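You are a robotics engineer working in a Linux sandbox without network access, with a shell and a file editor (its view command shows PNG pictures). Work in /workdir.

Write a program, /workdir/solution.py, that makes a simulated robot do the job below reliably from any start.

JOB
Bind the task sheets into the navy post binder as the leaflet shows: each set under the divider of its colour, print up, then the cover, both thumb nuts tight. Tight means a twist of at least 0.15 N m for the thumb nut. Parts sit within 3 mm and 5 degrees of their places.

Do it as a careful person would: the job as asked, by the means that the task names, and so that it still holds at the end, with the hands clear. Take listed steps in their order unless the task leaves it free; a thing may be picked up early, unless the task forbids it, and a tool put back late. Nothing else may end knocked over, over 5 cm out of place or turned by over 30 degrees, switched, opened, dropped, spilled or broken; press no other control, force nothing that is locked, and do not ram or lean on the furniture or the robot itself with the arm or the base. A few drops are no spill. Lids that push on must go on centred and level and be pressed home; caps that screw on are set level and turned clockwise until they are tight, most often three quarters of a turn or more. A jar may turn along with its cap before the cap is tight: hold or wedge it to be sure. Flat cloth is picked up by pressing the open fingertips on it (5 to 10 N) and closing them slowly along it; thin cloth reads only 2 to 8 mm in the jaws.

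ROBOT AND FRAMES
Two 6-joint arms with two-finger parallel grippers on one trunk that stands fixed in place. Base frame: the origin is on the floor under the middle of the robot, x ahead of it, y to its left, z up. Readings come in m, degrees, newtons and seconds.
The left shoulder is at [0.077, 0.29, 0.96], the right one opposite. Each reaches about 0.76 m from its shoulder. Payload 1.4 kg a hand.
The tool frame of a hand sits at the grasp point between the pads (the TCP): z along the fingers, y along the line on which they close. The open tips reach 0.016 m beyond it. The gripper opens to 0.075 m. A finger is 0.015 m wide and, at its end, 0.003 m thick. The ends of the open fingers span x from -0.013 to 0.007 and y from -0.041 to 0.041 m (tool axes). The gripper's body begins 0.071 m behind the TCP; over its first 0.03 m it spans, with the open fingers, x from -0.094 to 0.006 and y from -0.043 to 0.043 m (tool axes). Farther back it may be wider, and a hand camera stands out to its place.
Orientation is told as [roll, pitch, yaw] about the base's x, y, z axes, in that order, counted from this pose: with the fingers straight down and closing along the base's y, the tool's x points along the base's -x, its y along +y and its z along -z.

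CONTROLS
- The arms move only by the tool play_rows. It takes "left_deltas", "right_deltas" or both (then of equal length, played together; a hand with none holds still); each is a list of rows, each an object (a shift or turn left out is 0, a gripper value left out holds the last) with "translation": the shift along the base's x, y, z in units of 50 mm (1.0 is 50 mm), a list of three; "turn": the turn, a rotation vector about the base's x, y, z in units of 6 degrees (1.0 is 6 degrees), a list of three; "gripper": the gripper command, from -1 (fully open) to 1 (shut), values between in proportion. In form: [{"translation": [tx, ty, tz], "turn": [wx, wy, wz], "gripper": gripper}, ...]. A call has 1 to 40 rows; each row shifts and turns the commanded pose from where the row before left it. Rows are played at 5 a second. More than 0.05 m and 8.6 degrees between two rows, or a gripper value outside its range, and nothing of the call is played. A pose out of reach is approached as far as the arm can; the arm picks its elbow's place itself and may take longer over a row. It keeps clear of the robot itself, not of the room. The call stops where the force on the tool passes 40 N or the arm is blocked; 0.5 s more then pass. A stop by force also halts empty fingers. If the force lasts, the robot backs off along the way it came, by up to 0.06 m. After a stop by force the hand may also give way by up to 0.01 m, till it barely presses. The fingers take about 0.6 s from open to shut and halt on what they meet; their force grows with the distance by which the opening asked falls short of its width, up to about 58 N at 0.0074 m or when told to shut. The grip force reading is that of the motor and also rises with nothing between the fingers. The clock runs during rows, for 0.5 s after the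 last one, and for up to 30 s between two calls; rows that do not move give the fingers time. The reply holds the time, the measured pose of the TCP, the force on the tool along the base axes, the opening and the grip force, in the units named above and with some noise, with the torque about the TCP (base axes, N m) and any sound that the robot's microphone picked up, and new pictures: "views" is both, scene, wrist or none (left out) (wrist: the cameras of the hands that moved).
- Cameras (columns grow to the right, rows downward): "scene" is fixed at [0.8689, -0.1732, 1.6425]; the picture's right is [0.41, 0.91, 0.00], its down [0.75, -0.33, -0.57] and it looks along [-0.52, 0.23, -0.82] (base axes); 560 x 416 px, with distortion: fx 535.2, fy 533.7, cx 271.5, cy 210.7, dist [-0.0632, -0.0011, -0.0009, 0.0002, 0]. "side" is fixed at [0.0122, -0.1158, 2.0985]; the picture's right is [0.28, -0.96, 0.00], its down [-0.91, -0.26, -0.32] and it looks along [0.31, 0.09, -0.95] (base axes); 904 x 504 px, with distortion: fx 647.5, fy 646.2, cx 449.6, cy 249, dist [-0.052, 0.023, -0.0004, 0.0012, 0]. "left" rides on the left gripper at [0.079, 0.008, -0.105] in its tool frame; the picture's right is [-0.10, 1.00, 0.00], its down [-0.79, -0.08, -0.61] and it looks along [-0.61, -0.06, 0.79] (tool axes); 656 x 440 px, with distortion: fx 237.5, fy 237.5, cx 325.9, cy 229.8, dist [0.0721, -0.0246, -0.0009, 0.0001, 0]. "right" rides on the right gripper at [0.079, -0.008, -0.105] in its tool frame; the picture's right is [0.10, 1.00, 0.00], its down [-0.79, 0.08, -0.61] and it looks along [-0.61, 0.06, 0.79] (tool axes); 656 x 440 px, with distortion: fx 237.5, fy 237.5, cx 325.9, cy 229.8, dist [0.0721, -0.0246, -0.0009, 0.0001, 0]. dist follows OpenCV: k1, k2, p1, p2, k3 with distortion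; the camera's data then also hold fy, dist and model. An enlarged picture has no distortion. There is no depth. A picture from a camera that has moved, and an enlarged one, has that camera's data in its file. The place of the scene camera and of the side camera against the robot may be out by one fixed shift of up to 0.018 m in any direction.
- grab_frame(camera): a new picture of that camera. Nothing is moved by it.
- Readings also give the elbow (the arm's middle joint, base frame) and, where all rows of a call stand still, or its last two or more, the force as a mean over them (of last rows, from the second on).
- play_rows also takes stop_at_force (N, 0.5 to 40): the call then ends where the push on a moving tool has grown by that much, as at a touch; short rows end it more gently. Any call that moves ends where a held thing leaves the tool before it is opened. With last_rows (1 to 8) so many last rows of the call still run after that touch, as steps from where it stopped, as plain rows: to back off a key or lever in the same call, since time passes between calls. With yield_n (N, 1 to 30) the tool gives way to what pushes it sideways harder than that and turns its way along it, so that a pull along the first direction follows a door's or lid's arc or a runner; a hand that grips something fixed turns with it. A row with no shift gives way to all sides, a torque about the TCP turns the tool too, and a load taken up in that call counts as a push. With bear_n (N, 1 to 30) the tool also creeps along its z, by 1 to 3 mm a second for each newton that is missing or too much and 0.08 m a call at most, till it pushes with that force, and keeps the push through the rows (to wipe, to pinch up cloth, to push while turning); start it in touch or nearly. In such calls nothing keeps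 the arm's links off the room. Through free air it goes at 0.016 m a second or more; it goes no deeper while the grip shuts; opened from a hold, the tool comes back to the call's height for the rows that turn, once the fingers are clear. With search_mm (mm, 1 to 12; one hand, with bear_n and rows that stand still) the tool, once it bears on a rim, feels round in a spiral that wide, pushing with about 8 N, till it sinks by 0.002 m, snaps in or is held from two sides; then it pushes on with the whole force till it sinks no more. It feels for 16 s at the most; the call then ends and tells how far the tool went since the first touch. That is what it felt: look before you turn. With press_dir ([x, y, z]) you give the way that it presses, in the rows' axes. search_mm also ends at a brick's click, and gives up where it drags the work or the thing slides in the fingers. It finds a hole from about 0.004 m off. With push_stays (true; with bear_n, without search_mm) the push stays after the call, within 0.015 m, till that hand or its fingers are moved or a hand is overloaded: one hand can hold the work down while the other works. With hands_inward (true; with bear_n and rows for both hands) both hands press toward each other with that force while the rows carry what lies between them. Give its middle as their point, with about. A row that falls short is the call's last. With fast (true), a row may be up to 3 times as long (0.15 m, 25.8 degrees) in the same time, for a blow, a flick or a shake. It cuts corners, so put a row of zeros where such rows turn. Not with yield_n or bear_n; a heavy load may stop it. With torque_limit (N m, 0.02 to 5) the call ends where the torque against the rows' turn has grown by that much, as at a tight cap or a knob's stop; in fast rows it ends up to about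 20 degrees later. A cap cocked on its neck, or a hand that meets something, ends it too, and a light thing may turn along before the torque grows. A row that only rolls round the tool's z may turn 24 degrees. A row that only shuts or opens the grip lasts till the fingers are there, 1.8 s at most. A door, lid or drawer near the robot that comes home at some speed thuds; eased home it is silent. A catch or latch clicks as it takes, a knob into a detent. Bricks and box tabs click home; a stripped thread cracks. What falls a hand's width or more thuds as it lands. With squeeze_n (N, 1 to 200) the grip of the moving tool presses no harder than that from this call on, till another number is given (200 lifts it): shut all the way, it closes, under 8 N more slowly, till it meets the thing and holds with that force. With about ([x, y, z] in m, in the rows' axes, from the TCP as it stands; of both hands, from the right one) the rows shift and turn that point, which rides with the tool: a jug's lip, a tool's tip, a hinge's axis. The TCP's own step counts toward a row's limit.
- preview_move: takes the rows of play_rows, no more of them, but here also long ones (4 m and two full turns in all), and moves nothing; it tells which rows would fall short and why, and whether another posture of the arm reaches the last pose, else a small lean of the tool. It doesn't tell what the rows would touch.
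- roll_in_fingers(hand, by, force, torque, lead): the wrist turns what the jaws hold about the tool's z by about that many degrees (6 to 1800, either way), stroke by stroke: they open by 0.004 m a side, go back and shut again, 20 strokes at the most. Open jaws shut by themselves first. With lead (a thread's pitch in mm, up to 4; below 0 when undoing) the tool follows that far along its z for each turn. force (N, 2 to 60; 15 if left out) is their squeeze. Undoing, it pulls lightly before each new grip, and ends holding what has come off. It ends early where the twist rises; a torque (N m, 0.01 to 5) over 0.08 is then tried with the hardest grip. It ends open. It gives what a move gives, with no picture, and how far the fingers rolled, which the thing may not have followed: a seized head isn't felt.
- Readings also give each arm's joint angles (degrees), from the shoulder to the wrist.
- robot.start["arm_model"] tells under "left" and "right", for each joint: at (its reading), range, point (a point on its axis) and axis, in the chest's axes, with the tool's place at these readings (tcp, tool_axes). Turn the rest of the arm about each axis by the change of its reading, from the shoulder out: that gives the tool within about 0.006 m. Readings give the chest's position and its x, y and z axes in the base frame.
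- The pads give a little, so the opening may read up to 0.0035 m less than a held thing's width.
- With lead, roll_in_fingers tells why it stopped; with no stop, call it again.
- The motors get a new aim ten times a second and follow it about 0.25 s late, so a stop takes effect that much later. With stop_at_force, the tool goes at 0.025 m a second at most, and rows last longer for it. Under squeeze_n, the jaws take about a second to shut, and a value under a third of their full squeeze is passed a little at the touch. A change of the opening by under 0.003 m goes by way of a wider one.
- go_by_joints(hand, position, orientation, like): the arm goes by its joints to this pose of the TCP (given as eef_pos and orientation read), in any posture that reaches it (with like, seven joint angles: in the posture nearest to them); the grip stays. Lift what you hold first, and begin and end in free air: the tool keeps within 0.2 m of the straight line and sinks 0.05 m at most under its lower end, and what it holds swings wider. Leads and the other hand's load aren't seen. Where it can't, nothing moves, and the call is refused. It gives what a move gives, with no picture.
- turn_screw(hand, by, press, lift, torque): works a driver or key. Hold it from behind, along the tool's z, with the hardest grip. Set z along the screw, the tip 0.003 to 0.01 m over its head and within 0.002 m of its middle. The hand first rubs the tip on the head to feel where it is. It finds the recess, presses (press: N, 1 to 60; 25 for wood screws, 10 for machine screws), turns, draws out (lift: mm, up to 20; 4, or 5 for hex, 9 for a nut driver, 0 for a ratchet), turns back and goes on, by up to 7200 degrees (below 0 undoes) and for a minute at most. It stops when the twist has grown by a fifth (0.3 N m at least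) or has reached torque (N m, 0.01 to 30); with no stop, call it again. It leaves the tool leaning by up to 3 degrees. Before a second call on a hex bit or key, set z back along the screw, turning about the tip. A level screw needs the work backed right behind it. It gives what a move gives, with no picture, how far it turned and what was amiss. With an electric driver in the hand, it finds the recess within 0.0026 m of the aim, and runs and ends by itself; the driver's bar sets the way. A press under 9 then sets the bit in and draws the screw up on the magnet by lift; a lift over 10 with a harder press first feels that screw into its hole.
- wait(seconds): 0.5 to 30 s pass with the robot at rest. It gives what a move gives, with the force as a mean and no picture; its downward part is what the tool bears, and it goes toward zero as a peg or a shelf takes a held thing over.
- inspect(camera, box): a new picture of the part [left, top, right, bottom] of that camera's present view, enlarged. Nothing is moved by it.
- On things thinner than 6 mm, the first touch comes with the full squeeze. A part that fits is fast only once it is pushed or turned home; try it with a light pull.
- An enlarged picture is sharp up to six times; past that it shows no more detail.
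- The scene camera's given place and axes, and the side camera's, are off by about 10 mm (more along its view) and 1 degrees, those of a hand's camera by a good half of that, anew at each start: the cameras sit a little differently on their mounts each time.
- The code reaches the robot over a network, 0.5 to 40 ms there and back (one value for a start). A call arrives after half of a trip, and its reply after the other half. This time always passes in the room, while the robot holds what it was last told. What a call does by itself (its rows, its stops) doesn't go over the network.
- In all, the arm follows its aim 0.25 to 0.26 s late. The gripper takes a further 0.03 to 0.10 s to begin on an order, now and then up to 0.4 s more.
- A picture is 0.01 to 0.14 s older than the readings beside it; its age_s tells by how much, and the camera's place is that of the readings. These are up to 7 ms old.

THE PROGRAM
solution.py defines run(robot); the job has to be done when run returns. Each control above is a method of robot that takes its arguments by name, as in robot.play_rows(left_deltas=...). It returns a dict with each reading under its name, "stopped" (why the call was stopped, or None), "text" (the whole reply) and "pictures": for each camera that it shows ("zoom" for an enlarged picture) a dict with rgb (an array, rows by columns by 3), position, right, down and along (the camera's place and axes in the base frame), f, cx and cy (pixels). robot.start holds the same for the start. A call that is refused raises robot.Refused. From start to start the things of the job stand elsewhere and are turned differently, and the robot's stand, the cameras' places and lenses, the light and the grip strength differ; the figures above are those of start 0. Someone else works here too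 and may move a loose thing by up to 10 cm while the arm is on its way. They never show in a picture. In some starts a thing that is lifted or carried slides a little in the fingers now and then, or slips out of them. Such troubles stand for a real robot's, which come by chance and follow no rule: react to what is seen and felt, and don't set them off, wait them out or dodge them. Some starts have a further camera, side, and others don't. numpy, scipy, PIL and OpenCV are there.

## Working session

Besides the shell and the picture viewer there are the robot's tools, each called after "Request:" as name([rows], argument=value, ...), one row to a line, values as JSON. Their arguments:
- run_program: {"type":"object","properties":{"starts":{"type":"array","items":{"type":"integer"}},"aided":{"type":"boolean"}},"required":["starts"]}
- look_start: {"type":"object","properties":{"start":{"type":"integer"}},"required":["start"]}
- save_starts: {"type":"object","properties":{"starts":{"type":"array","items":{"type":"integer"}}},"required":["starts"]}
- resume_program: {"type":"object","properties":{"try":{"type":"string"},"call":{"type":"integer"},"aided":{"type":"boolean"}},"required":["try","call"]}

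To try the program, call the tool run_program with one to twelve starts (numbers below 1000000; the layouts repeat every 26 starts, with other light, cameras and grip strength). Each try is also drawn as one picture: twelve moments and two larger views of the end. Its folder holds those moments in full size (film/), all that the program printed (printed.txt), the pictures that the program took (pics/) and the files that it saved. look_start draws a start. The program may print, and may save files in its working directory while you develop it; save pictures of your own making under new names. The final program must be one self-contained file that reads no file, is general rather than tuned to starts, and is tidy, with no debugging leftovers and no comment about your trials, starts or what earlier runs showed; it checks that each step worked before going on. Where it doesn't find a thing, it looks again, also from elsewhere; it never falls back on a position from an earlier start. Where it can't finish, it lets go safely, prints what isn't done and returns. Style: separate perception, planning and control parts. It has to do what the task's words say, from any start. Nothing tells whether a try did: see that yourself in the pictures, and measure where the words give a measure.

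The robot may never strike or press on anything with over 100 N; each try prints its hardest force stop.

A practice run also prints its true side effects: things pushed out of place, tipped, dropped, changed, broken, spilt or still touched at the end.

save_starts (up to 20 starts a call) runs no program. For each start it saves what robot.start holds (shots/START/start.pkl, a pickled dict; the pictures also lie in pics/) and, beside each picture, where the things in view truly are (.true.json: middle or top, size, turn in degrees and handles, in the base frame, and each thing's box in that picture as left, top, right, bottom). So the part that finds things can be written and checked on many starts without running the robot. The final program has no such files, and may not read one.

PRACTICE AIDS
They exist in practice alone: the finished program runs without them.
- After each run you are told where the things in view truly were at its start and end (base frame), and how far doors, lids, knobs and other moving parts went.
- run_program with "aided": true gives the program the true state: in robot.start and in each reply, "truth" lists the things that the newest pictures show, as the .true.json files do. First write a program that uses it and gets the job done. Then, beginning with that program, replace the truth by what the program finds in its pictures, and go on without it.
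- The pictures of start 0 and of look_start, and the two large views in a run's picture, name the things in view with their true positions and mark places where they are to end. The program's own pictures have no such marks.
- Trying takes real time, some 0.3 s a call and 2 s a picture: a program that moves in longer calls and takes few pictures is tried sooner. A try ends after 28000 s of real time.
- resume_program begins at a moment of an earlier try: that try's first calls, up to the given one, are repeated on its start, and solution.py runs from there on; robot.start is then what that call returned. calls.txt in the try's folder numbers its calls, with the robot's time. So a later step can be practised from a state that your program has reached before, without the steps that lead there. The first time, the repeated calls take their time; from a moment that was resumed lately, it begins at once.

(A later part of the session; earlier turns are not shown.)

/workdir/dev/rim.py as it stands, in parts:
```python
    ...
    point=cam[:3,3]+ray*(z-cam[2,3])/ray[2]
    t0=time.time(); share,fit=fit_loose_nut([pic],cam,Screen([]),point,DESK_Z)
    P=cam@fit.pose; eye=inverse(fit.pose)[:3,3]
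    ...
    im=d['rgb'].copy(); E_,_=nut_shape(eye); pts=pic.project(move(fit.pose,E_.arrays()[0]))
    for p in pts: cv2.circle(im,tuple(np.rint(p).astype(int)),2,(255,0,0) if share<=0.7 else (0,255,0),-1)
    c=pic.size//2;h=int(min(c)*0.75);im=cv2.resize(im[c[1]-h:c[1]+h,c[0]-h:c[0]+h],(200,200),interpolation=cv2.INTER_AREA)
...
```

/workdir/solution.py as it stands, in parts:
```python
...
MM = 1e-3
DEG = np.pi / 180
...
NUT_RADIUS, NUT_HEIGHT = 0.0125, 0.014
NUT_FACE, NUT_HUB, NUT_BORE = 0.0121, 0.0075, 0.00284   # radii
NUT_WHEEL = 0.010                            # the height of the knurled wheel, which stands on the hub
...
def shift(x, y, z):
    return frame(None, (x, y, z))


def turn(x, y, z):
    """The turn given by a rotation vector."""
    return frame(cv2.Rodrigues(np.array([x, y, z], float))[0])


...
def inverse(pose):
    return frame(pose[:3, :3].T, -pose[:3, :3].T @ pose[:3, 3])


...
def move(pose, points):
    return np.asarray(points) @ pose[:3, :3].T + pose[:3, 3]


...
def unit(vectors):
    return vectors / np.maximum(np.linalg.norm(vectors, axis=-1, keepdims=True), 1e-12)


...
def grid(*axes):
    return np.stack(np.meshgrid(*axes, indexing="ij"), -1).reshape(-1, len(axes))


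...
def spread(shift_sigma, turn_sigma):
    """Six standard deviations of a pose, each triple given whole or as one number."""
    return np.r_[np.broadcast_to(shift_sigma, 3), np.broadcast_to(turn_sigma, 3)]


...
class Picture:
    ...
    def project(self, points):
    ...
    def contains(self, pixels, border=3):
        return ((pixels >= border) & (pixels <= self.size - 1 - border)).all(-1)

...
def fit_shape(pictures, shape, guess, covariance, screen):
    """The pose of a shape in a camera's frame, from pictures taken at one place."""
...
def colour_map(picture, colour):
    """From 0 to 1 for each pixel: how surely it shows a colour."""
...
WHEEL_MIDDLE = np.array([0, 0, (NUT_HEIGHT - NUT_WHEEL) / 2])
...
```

View /tmp/rim.png

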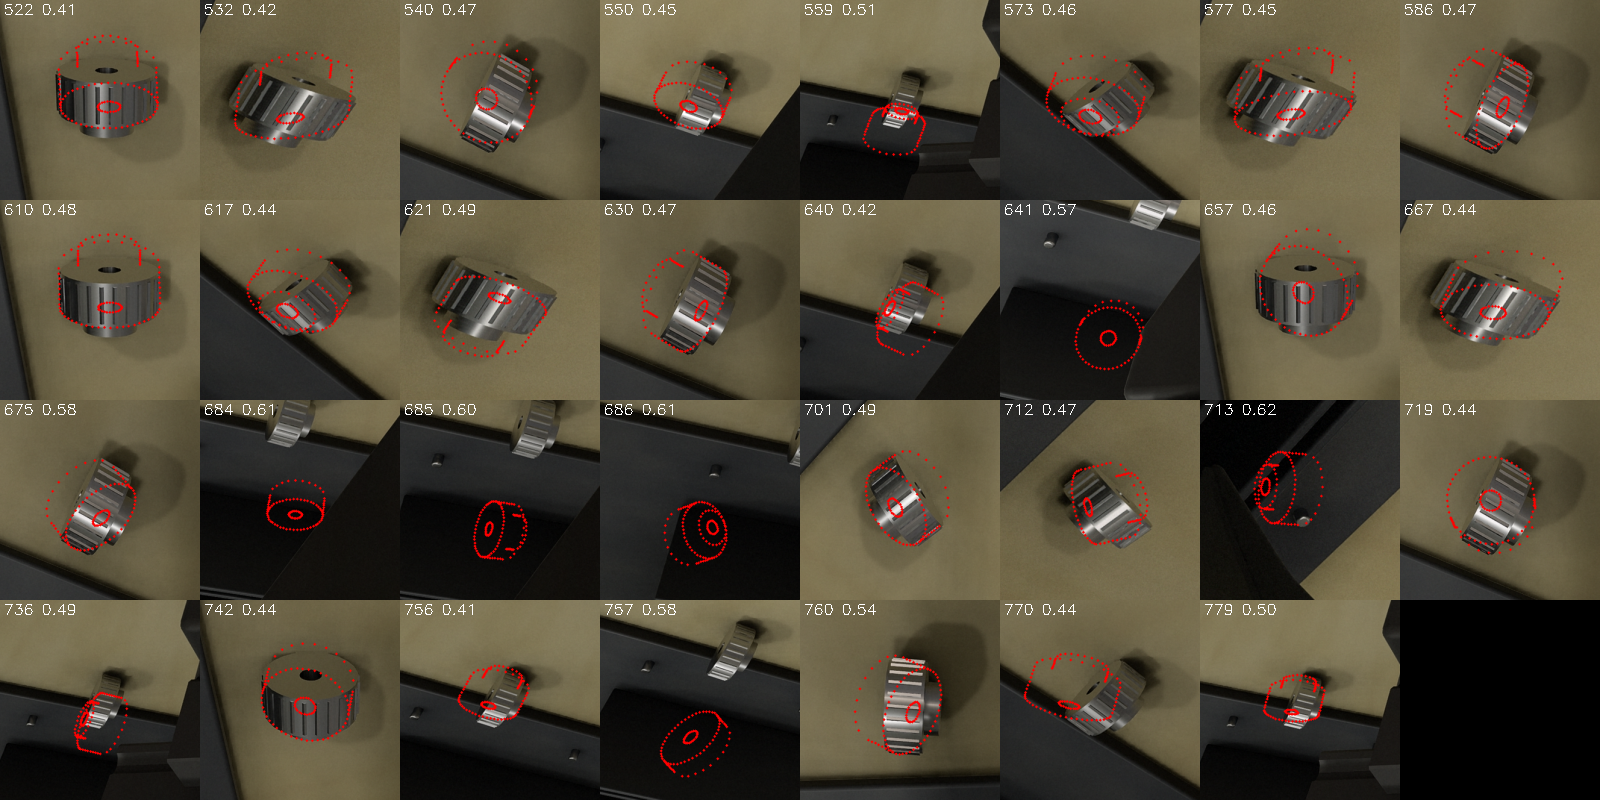

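```bash
cd /workdir; grep -n "^TINTS" -A16 solution.py; sed -n '1,140p' dev/src/40_search.py; grep -n "def measure" -A32 solution.py; grep -n "def enlarge" -A22 solution.py; grep -n "def round_nut" -A4 solution.py; grep -n "^class Fit" -B1 -A10 solution.py
```

```text
599:TINTS = {
600-    "wood": (0.0, 0.0, 0.11),
601-    "grey": (-0.08, 0.29, 0.13),
602-    "steel": (-0.06, 0.25, 0.13),
603-    "navy": (-0.31, 0.73, 0.22),
604-    "blue": (-0.58, 0.53, 0.22),
605-    "pale blue": (-0.20, 0.42, 0.17),
606-    "pink": (0.58, 0.43, 0.22),
607-    "pale pink": (0.14, 0.36, 0.16),
608-    "yellow": (0.22, -0.85, 0.35),
609-    "pale yellow": (-0.04, -0.13, 0.15),
610-}
611-
612-# How much brighter the outside of an edge may be than its inside, as a range of logarithms.
613-ANY_SHADE, DARK, NOT_DARK = (-9.0, 9.0), (0.0, 9.0), (-9.0, 0.6)
614-
615-
WOOD_TINT = np.array([0.03, -0.23])


def desk_tint(picture, camera):
    """The tint of the desk's wood as this camera shows it: the commonest one near the usual."""
    seen = move(inverse(camera), grid(np.arange(0.25, 0.6, 0.006), np.arange(-0.4, 0.6, 0.006), [DESK_Z]))
    pixels = picture.project(seen)
    tints = picture.tint(picture.colours(pixels[picture.contains(pixels) & (seen[:, 2] > 0.05)])) + picture.wood
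    tint = WOOD_TINT
    for width in np.geomspace(0.14, 0.04, 12):
        weights = np.exp(-0.5 * np.square(tints - tint).sum(1) / width ** 2)
        tint = (weights @ tints + 1e-3 * tint) / (weights.sum() + 1e-3)
    return tint


class Paint:
    """Coloured points on the faces of a thing, and in rings round its outline.

    Parts are (pose, box, colour). Rings are (box, margin, colour, weight); a weight below zero
    says that the colour is not to be there.
    """

    def __init__(self, parts, rings, hollow=(), spacing=0.03):
        self.boxes = [(pose, box) for pose, box, _ in parts] + [(np.eye(4), box) for box in hollow]
        rows = []
        for (pose, (low, high), colour), axis, side in itertools.product(parts, range(3), (0, 1)):
            counts = np.where(np.arange(3) == axis, 1, np.rint((high - low) / spacing + 0.2)).astype(int)
            points = low + (high - low) * grid(*[(np.arange(count) + 0.5) / max(count, 1) for count in counts])
            points[:, axis] = (low, high)[side][axis]
            normal = pose[:3, axis] * (2 * side - 1)
            rows += [(point + 0.5 * MM * normal, normal, colour, 1.0) for point in move(pose, points)]
        for (box, margin, colour, weight), side in itertools.product(rings, (0, 1)):
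            normal = np.array([0.0, 0.0, 2 * side - 1])
            rows += [(np.r_[point, box[side][2]] + 0.5 * MM * normal, normal, colour, weight)
                     for point in outline(box, margin)]
        self.points, self.normals, colours, self.weights = map(np.array, zip(*rows))
        self.colours, self.kinds = np.unique(colours, return_inverse=True)

    def exposure(self, eye):
        """How much of each point shows to an eye in the thing's frame."""
        facing = (unit(eye - self.points) * self.normals).sum(1)
        shown = facing > 0
        to_eye = shift(*-eye)
        shown[shown] = ~Screen([(to_eye @ pose, box) for pose, box in self.boxes]).hides(self.points[shown] - eye)
        return self.weights * facing * shown


def colour_map(picture, colour):
    """From 0 to 1 for each pixel: how surely it shows a colour."""
    if colour == ANY_SHEET.colour:
        return np.max([colour_map(picture, sheet.colour) for sheet in SHEETS], 0)
    blurred = cv2.GaussianBlur(picture.rgb, (0, 0), 1.2)
    away = 1.0 if colour == "wood" else picture.tint(blurred) @ unit(np.array(TINTS[colour][:2]))
    return np.sqrt(picture.likeness(blurred, TINTS[colour])) * (1 + np.tanh((away - 0.052) / 0.025)) / 2


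def search_paint(picture, camera, screen, paint, poses, sigmas, rounds=8):
    """Poses, from among and around the given ones, at which a thing's colours fit a picture best: [(score, pose)]."""
    maps = np.array([colour_map(picture, colour) for colour in paint.colours])
    coarse = grid(*[np.arange(1.5, size + 2, 4) for size in picture.size])
    ranges = screen.free_range(picture.rays(coarse)).reshape(len(np.unique(coarse[:, 0])), -1)
    exposure = functools.cache(lambda *cell: paint.exposure(np.array(cell) / 25))
    back, rng = inverse(camera), np.random.default_rng(0)

    def score(poses, strictness):
        eyes = np.einsum("nji,nj->ni", poses[:, :3, :3], camera[:3, 3] - poses[:, :3, 3])
        weights = np.array([exposure(*cell) for cell in np.rint(12 * unit(eyes)).tolist()])
        points = paint.points @ np.swapaxes(poses[:, :3, :3], 1, 2) + poses[:, None, :3, 3]
        seen = move(back, points)
        pixels = picture.project(seen)
        columns, rows = np.rint(np.clip(pixels, 0, picture.size - 1)).astype(int).transpose(2, 0, 1)
        shown = (picture.contains(pixels, 1) & (seen[..., 2] > 0.05)
                 & (np.linalg.norm(seen, axis=2) < ranges[columns // 4, rows // 4]))
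        sunk = np.maximum(0, DESK_Z - 0.012 - points[:, paint.weights > 0, 2].min(1))
        found = maps[paint.kinds, rows, columns]
        found = np.where(paint.weights < 0, 2 * found, found - strictness * (1 - found))
        return (weights * shown * found).sum(1) / (np.maximum(weights, 0).sum(1) + 5) - 8 * sunk

    poses = np.array(poses)
    scores, best = np.concatenate([score(part, 0.0) for part in np.array_split(poses, len(poses) // 500 + 1)]), []
    for _ in range(14):
        best.append(poses[scores.argmax()])
        scores[np.linalg.norm((poses - best[-1])[:, :3] * [0.06, 0.06, 0.06, 1], axis=(1, 2)) < 0.05] -= 1
    best = np.array(best)
    for progress in np.linspace(0, 1, rounds):
        scale = 0.7 ** (progress * (2.5 + 0.15 * rounds))
        steps = scale * sigmas * rng.normal(size=(len(best), 30, 6)) * (np.arange(30) > 0)[:, None]
        tries = best[:, None] @ to_poses(steps)
        scores = score(tries.reshape(-1, 4, 4), progress).reshape(len(best), -1)
        best = tries[np.arange(len(best)), scores.argmax(1)]
    return sorted(zip(scores.max(1), best), key=lambda pair: -pair[0])


def sorter_paint(filing):
    parts = [(pose, sheet.body, sheet.colour) for sheet, pose in filing] + [(np.eye(4), SORTER_BASE, "grey")]
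    return Paint(parts, [(SORTER_BASE, 0.012, "wood", 0.6)], [SORTER_WALLS])


def tell_slots(picture, screen, pose):
    """A score, and the slot of each sheet by the colour along its top edge, from the sorter's rough pose in view."""
    maps = np.array([colour_map(picture, sheet.colour) for sheet in SHEETS]) ** 2
    maps *= np.clip(picture.rgb.max(2) / 20 - 0.3, 0, 1) / (maps.sum(0) + 0.1)
    strip = grid([-0.005, -0.001, 0.005], np.linspace(-0.095, 0.095, 20), [0.0])
    points = np.array([[move(sheet.in_sorter(slot), strip + [sheet.fore, 0, 0]) for slot in range(len(SLOTS))]
                       for sheet in SHEETS])
    shown = ~screen.hides(move(pose, points).reshape(-1, 3)).reshape(points.shape[:-1])
    weights, rng = np.where(strip[:, 0] < 0, 1.0, -0.5), np.random.default_rng(0)

    def reading(pose):
        pixels = picture.project(move(pose, points))
        columns, rows = np.moveaxis(np.rint(np.clip(pixels, 0, picture.size - 1)).astype(int), -1, 0)
        counted = weights * (shown & picture.contains(pixels))
        found = maps[np.arange(len(SHEETS))[:, None, None], rows, columns]
        votes = (counted * found).sum(-1) / (np.maximum(counted, 0).sum(-1) + 5)
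        sheets, slots = linear_sum_assignment(votes, maximize=True)
        return votes[sheets, slots].mean(), dict(zip(SHEET_NAMED, slots.tolist())), pose

    best, sigmas = [reading(pose)], spread((5 * MM, 18 * MM, 5 * MM), (1 * DEG, 2 * DEG, 5 * DEG))
    for scale in np.geomspace(1, 0.15, 5):
        starts = [best[i % len(best)][2] for i in range(150)]
        best += [reading(start @ to_pose(scale * sigmas * rng.normal(size=6))) for start in starts]
        best = sorted(best, key=lambda found: -found[0])[:10]
    return best[0][:2]


def binder_paint(count):
    """The binder with so many sheets in it, about the middle of its plate."""
    back = inverse(PLATE_MIDDLE)
    sheets = [(back @ bound_pose(i), SHEETS[i].body, SHEETS[i].colour) for i in range(count)]
    return Paint([(back, PLATE, "navy")] + sheets[-1:], [(move(back, PLATE), 0.012, "wood", 0.6)], spacing=0.025)


def sheet_paint(sheet):
    """A sheet about its middle."""
    box = move(inverse(sheet.middle), sheet.body)
    rings = [(box, side * margin, sheet.colour, weight)
             for side, weight in ((-1, 1), (1, -0.7)) for margin in (0.003, 0.01)]
    return Paint([(np.eye(4), box, sheet.colour)], rings, spacing=0.05)


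1269:    def measure(self, camera, name, shape, pictures, without=(), share=0.6, count=40):
1270-        """Fit a thing where it is expected, and tell if it is there."""
1271-        fit = self.fit(camera, name, shape, pictures, without)
1272-        seen = fit.share >= share and fit.count >= count
1273-        if seen:
1274-            self.belief.observe(name, f"{camera} camera", fit.pose, fit.information)
1275-        return seen
1276-
1277-    def fingers(self, hand):
1278-        """Learn from the open fingers how the camera sits on its hand."""
1279-        tips = move(self.scene.pose(hand), grid([-0.025, 0.015], [-0.055, 0.055], [-0.015, 0.025]))
1280-        return self.measure(hand, hand, finger_shape(self.belief.opening[hand]), self.look(hand, tips), share=0.75)
1281-
1282-    def sorter(self, hand, pictures):
1283-        sheets = [sheet.name for sheet in self.scene.filed]
1284-        return self.measure(hand, "sorter", sorter_shape(self.scene.filing()), pictures, sheets, 0.55, 100)
1285-
1286-    def sheet(self, hand, sheet, pictures, share=0.75):
1287-        return self.measure(hand, sheet.name, sheet_shape(sheet), pictures, share=share, count=80)
1288-
1289-    def carried_sheet(self, hand, sheet, pictures, slide):
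1290-        """Measure the sheet in the other hand, which may have slid by about so much, or by far more."""
1291-        scene, holder = self.scene, OTHER[hand]
1292-        self.belief.loosen(sheet.name, spread((slide, slide, 0.7 * MM), (0.5 * DEG, 0.5 * DEG, slide / 0.08)))
1293-        if self.sheet(hand, sheet, pictures):
1294-            return True
1295-        pose = scene.pose(sheet.name)
1296-        pad = shift(*move(scene.pose(holder, sheet.name), [0, 0, TIP_Z / 2]))
1297-        slides = grid(*[np.arange(-0.048, 0.05, 0.012)] * 2, np.arange(-40, 41, 8) * DEG)
1298-        middles = [pose @ pad @ shift(x, y, 0) @ turn(0, 0, yaw) @ inverse(pad) @ sheet.middle for x, y, yaw in slides]
1299-        _, middle = search_paint(pictures[0], self.place_of(hand), self.screen(hand, [sheet.name]), sheet_paint(sheet),
1300-                                 middles, spread((5 * MM, 5 * MM, 2 * MM), (0.5 * DEG, 0.5 * DEG, 3 * DEG)))[0]
1301-        self.belief.place(sheet.name, inverse(scene.pose(holder)) @ middle @ inverse(sheet.middle),
1229:    def enlarge(self, camera, wide, points):
1230-        """A list with an enlargement round some points, empty if they are out of view."""
1231-        seen = move(inverse(self.place_of(camera)), points)
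1232-        pixels = wide.project(seen)
1233-        middle, half = (pixels.max(0) + pixels.min(0)) / 2, (pixels.max(0) - pixels.min(0)) / 2
1234-        if seen[:, 2].min() < 0.02 or not wide.contains(middle, 0):
1235-            return []
1236-        half = wide.size / 2 * np.clip((2 * half / wide.size).max(), 1 / 6, 0.8)
1237-        middle = np.clip(middle, half, wide.size - half)
1238-        box = np.rint(np.r_[middle - half, middle + half]).astype(int).tolist()
1239-        return [Picture(self.robot.inspect(camera=camera, box=box)["pictures"]["zoom"], self.wood[camera])]
1240-
1241-    def round_posts(self, back=0.0):
1242-        """The region to enlarge for the posts' tips and the holes of a sheet that is held so far back."""
1243-        return move(self.scene.pose("binder"), grid([-0.022, 0.02 + back], [-0.052, 0.052], [0.02, 0.045 + back / 2]))
1244-
1245-    def round_nut(self, name):
1246-        return self.scene.pose(name)[:3, 3] + grid(*[[-0.022, 0.022]] * 3)
1247-
1248-    def screen(self, camera, without=(), margin=0.0):
1249-        scene, back = self.scene, inverse(self.place_of(camera))
1250-        solids = scene.solids(without=("desk", "room", *without)) + [(np.eye(4), BEAM)]
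1251-        solids += [(scene.pose(name), box) for name in scene.held.values()
1245:    def round_nut(self, name):
1246-        return self.scene.pose(name)[:3, 3] + grid(*[[-0.022, 0.022]] * 3)
1247-
1248-    def screen(self, camera, without=(), margin=0.0):
1249-        scene, back = self.scene, inverse(self.place_of(camera))
801-@dataclass
802:class Fit:
803-    pose: np.ndarray
804-    information: np.ndarray
805-    share: float = 0.0      # of the edge points in view that lie on an edge in the picture
806-    count: int = 0
807-    strength: float = 0.0   # the same share, with faint edges counting less
808-
809-
810-def search_edges(probes, covariance, rng):
811-    """The pose step that puts the most edge points on edges: an annealed random search."""
812-    root = np.linalg.cholesky(covariance + 1e-14 * np.eye(6))
```

```bash
cd /workdir; cat > /tmp/add.py <<'E'


def fit_nut_on_rim(picture, camera, screen, point, floor):
    """A score and the fit of a nut that stands on its rim near a point: the knurling shows its wheel and its axis."""
    eye, back = camera[:3, 3], inverse(camera)
    middle = eye + (point - eye) * (floor + NUT_RADIUS - eye[2]) / (point[2] - eye[2])
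    pixel = MM * picture.focal[0] / np.linalg.norm(middle - eye)
    down, across = np.gradient(np.log(cv2.GaussianBlur(picture.rgb.mean(2), (0, 0), 0.15 * pixel) + 12) * pixel)
    grain = cv2.GaussianBlur(np.dstack([down ** 2 - across ** 2, -2 * down * across, down ** 2 + across ** 2]),
                             (0, 0), 0.9 * pixel)
    grain, steel = (grain[..., 0] + 1j * grain[..., 1]) / (grain[..., 2] + 0.02), colour_map(picture, "steel")

    def marks(pose):
        """Points of the nut's frame on the wheel's near side, round its outline, on the hub and opposite it."""
        sight = unit(move(inverse(pose), eye) * [1, 1, 0])
        side, wheel = np.cross([0, 0, 1], sight), np.linspace(-0.4, 0.4, 3) * NUT_WHEEL
        arc = [np.sqrt(1 - part ** 2) * sight + part * side for part in np.linspace(-0.95, 0.95, 14)]
        groups = ([NUT_FACE * way + [0, 0, z] for way in arc for z in wheel],
                  [NUT_FACE * way + [0, 0, z * NUT_WHEEL] for way in arc for z in (-0.68, 0.68)]
                  + [way * (NUT_FACE + 2 * MM) * side + [0, 0, z] for way in (-1, 1) for z in np.tile(wheel, 2)],
                  *([NUT_HUB * way + [0, 0, end * (NUT_HEIGHT - NUT_WHEEL / 2 - MM)] for way in arc] for end in (-1, 1)))
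        return [np.array(group) + WHEEL_MIDDLE for group in groups]

    def read(pose, offsets):
        """For each offset of a pose: how knurled and how steely each group of marks looks."""
        step = complex(*np.diff(picture.project(move(back @ pose, np.outer([0, MM], [0, 0, 1]))), axis=0)[0])
        for points in marks(pose):
            pixels = picture.project(move(back, move(pose, points) + offsets[:, None]))
            columns, rows = np.rint(np.clip(pixels, 0, picture.size - 1)).astype(int).transpose(2, 0, 1)
            steely = steel[rows, columns] * picture.contains(pixels, 1)
            knurled = np.maximum(0, (grain[rows, columns] * (abs(step) / step) ** 2).real)
            yield np.array([(steely * knurled).mean(1), steely.mean(1)])

    def search(middle, yaws, steps):
        offsets, found = grid(steps, steps, [0.0]), []
        for yaw in yaws:
            pose = shift(*middle) @ turn(0, 0, yaw) @ turn(0, np.pi / 2, 0) @ shift(*-WHEEL_MIDDLE)
            wheel, outline, hub, opposite = read(pose, offsets)
            scores = [1, 0.5] @ (wheel - outline) + 0.15 * (hub - opposite)[1]
            best = scores.argmax()
            found.append((scores[best], middle + offsets[best], yaw, shift(*offsets[best]) @ pose))
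        return max(found, key=lambda entry: entry[0])

    _, middle, yaw, _ = search(middle, np.arange(0, 360, 12) * DEG, np.arange(-16, 17, 2) * MM)
    yaws = yaw + (np.arange(-12, 13, 3)[:, None] + [0, 180]).ravel() * DEG
    score, _, _, pose = search(middle, yaws, np.arange(-2.5, 2.6, 0.5) * MM)
    return score, fit_shape([picture], nut_shape, back @ pose, np.diag(spread(0.7 * MM, (2 * DEG, 2 * DEG, 0)) ** 2),
                            screen)
E
cat solution.py /tmp/add.py > /tmp/s2.py; sed -i 's/share,fit=fit_loose_nut(\[pic\],/share,fit=fit_nut_on_rim(pic,/; s/print(n,.share %.2f.%share,/print(n,"score %.2f"%share,"share %.2f"%fit.share,/; s/if share<=0.7/if share<=0.5/' dev/rim.py; time OMP_NUM_THREADS=1 python3 dev/rim.py /tmp/s2.py
```

```text
522 score 1.03 share 0.48 count 68 steep 0.23 pos [0.413 0.049 0.764] axis [-0.98  0.16 -0.11] 0.3s
532 score 1.03 share 0.61 count 72 steep 0.16 pos [0.41  0.084 0.764] axis [-0.99  0.1  -0.06] 0.3s
540 score 1.02 share 0.56 count 72 steep 0.15 pos [0.414 0.041 0.761] axis [-0.99  0.16 -0.03] 0.3s
550 score 0.75 share 0.23 count 88 steep 0.40 pos [0.406 0.064 0.762] axis [-0.89  0.46  0.02] 0.3s
559 score 0.51 share 0.48 count 90 steep 0.35 pos [0.396 0.137 0.762] axis [-0.92  0.39  0.01] 0.3s
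573 score 0.87 share 0.43 count 88 steep 0.34 pos [0.407 0.071 0.763] axis [-0.96  0.26 -0.02] 0.2s
577 score 1.04 share 0.60 count 72 steep 0.16 pos [0.41  0.085 0.763] axis [-0.99  0.1  -0.05] 0.4s
586 score 1.02 share 0.62 count 76 steep 0.03 pos [0.414 0.041 0.761] axis [-0.98  0.12 -0.15] 0.4s
610 score 1.05 share 0.51 count 68 steep 0.29 pos [0.416 0.05  0.761] axis [-0.99  0.15 -0.07] 0.4s
617 score 0.86 share 0.34 count 90 steep 0.33 pos [0.408 0.069 0.762] axis [-0.96  0.27 -0.03] 0.3s
621 score 1.02 share 0.57 count 72 steep 0.16 pos [0.41  0.084 0.764] axis [-0.99  0.1  -0.06] 0.3s
630 score 1.00 share 0.46 count 70 steep 0.21 pos [0.414 0.042 0.765] axis [-0.98  0.2   0.01] 0.4s
640 score 0.74 share 0.34 count 85 steep 0.43 pos [0.406 0.063 0.763] axis [-0.85  0.53 -0.01] 0.3s
641 score 0.09 share 0.26 count 100 steep -0.27 pos [ 0.409 -0.001  0.763] axis [ 0.96 -0.27 -0.01] 0.3s
657 score 1.03 share 0.48 count 69 steep 0.25 pos [0.415 0.049 0.764] axis [-0.98  0.15 -0.11] 0.4s
667 score 1.03 share 0.61 count 72 steep 0.15 pos [0.409 0.085 0.763] axis [-0.99  0.1  -0.05] 0.4s
675 score 1.02 share 0.73 count 74 steep 0.09 pos [0.413 0.041 0.761] axis [-0.98  0.15 -0.09] 0.3s
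684 score 0.13 share 0.49 count 77 steep 0.05 pos [ 0.434 -0.005  0.764] axis [0.98 0.21 0.04] 0.2s
685 score 0.07 share 0.46 count 148 steep -0.50 pos [0.408 0.007 0.764] axis [ 0.87 -0.49  0.01] 0.2s
686 score 0.13 share 0.27 count 78 steep 0.03 pos [0.371 0.027 0.763] axis [ 1.    0.07 -0.05] 0.3s
701 score 1.00 share 0.47 count 73 steep 0.17 pos [0.411 0.053 0.764] axis [-0.99  0.15 -0.05] 0.4s
712 score 1.00 share 0.84 count 76 steep 0.12 pos [0.406 0.085 0.763] axis [-0.99  0.1  -0.04] 0.4s
713 score 0.25 share 0.46 count 88 steep 0.35 pos [0.453 0.022 0.763] axis [-0.96  0.24  0.12] 0.3s
719 score 1.01 share 0.66 count 74 steep 0.11 pos [0.413 0.041 0.76 ] axis [-0.99  0.15 -0.07] 0.4s
736 score 0.54 share 0.46 count 88 steep 0.39 pos [0.395 0.135 0.763] axis [-0.9   0.44 -0.03] 0.3s
742 score 1.22 share 0.82 count 109 steep 0.49 pos [0.419 0.047 0.763] axis [-0.99  0.14 -0.08] 0.4s
756 score 0.56 share 0.32 count 68 steep 0.30 pos [0.394 0.136 0.763] axis [-0.93  0.35 -0.08] 0.2s
757 score 0.30 share 0.60 count 101 steep -0.12 pos [0.393 0.121 0.762] axis [ 0.99 -0.11  0.02] 0.2s
760 score 1.03 share 0.59 count 100 steep -0.00 pos [0.41  0.039 0.763] axis [-0.99  0.16 -0.03] 0.3s
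770 score 0.82 share 0.44 count 90 steep 0.35 pos [0.408 0.068 0.762] axis [-0.97  0.25  0.04] 0.4s
779 score 0.53 share 0.40 count 86 steep 0.40 pos [0.394 0.139 0.763] axis [-0.87  0.49 -0.08] 0.3s
real	0m13.001s
user	0m12.352s
sys	0m0.514s
```

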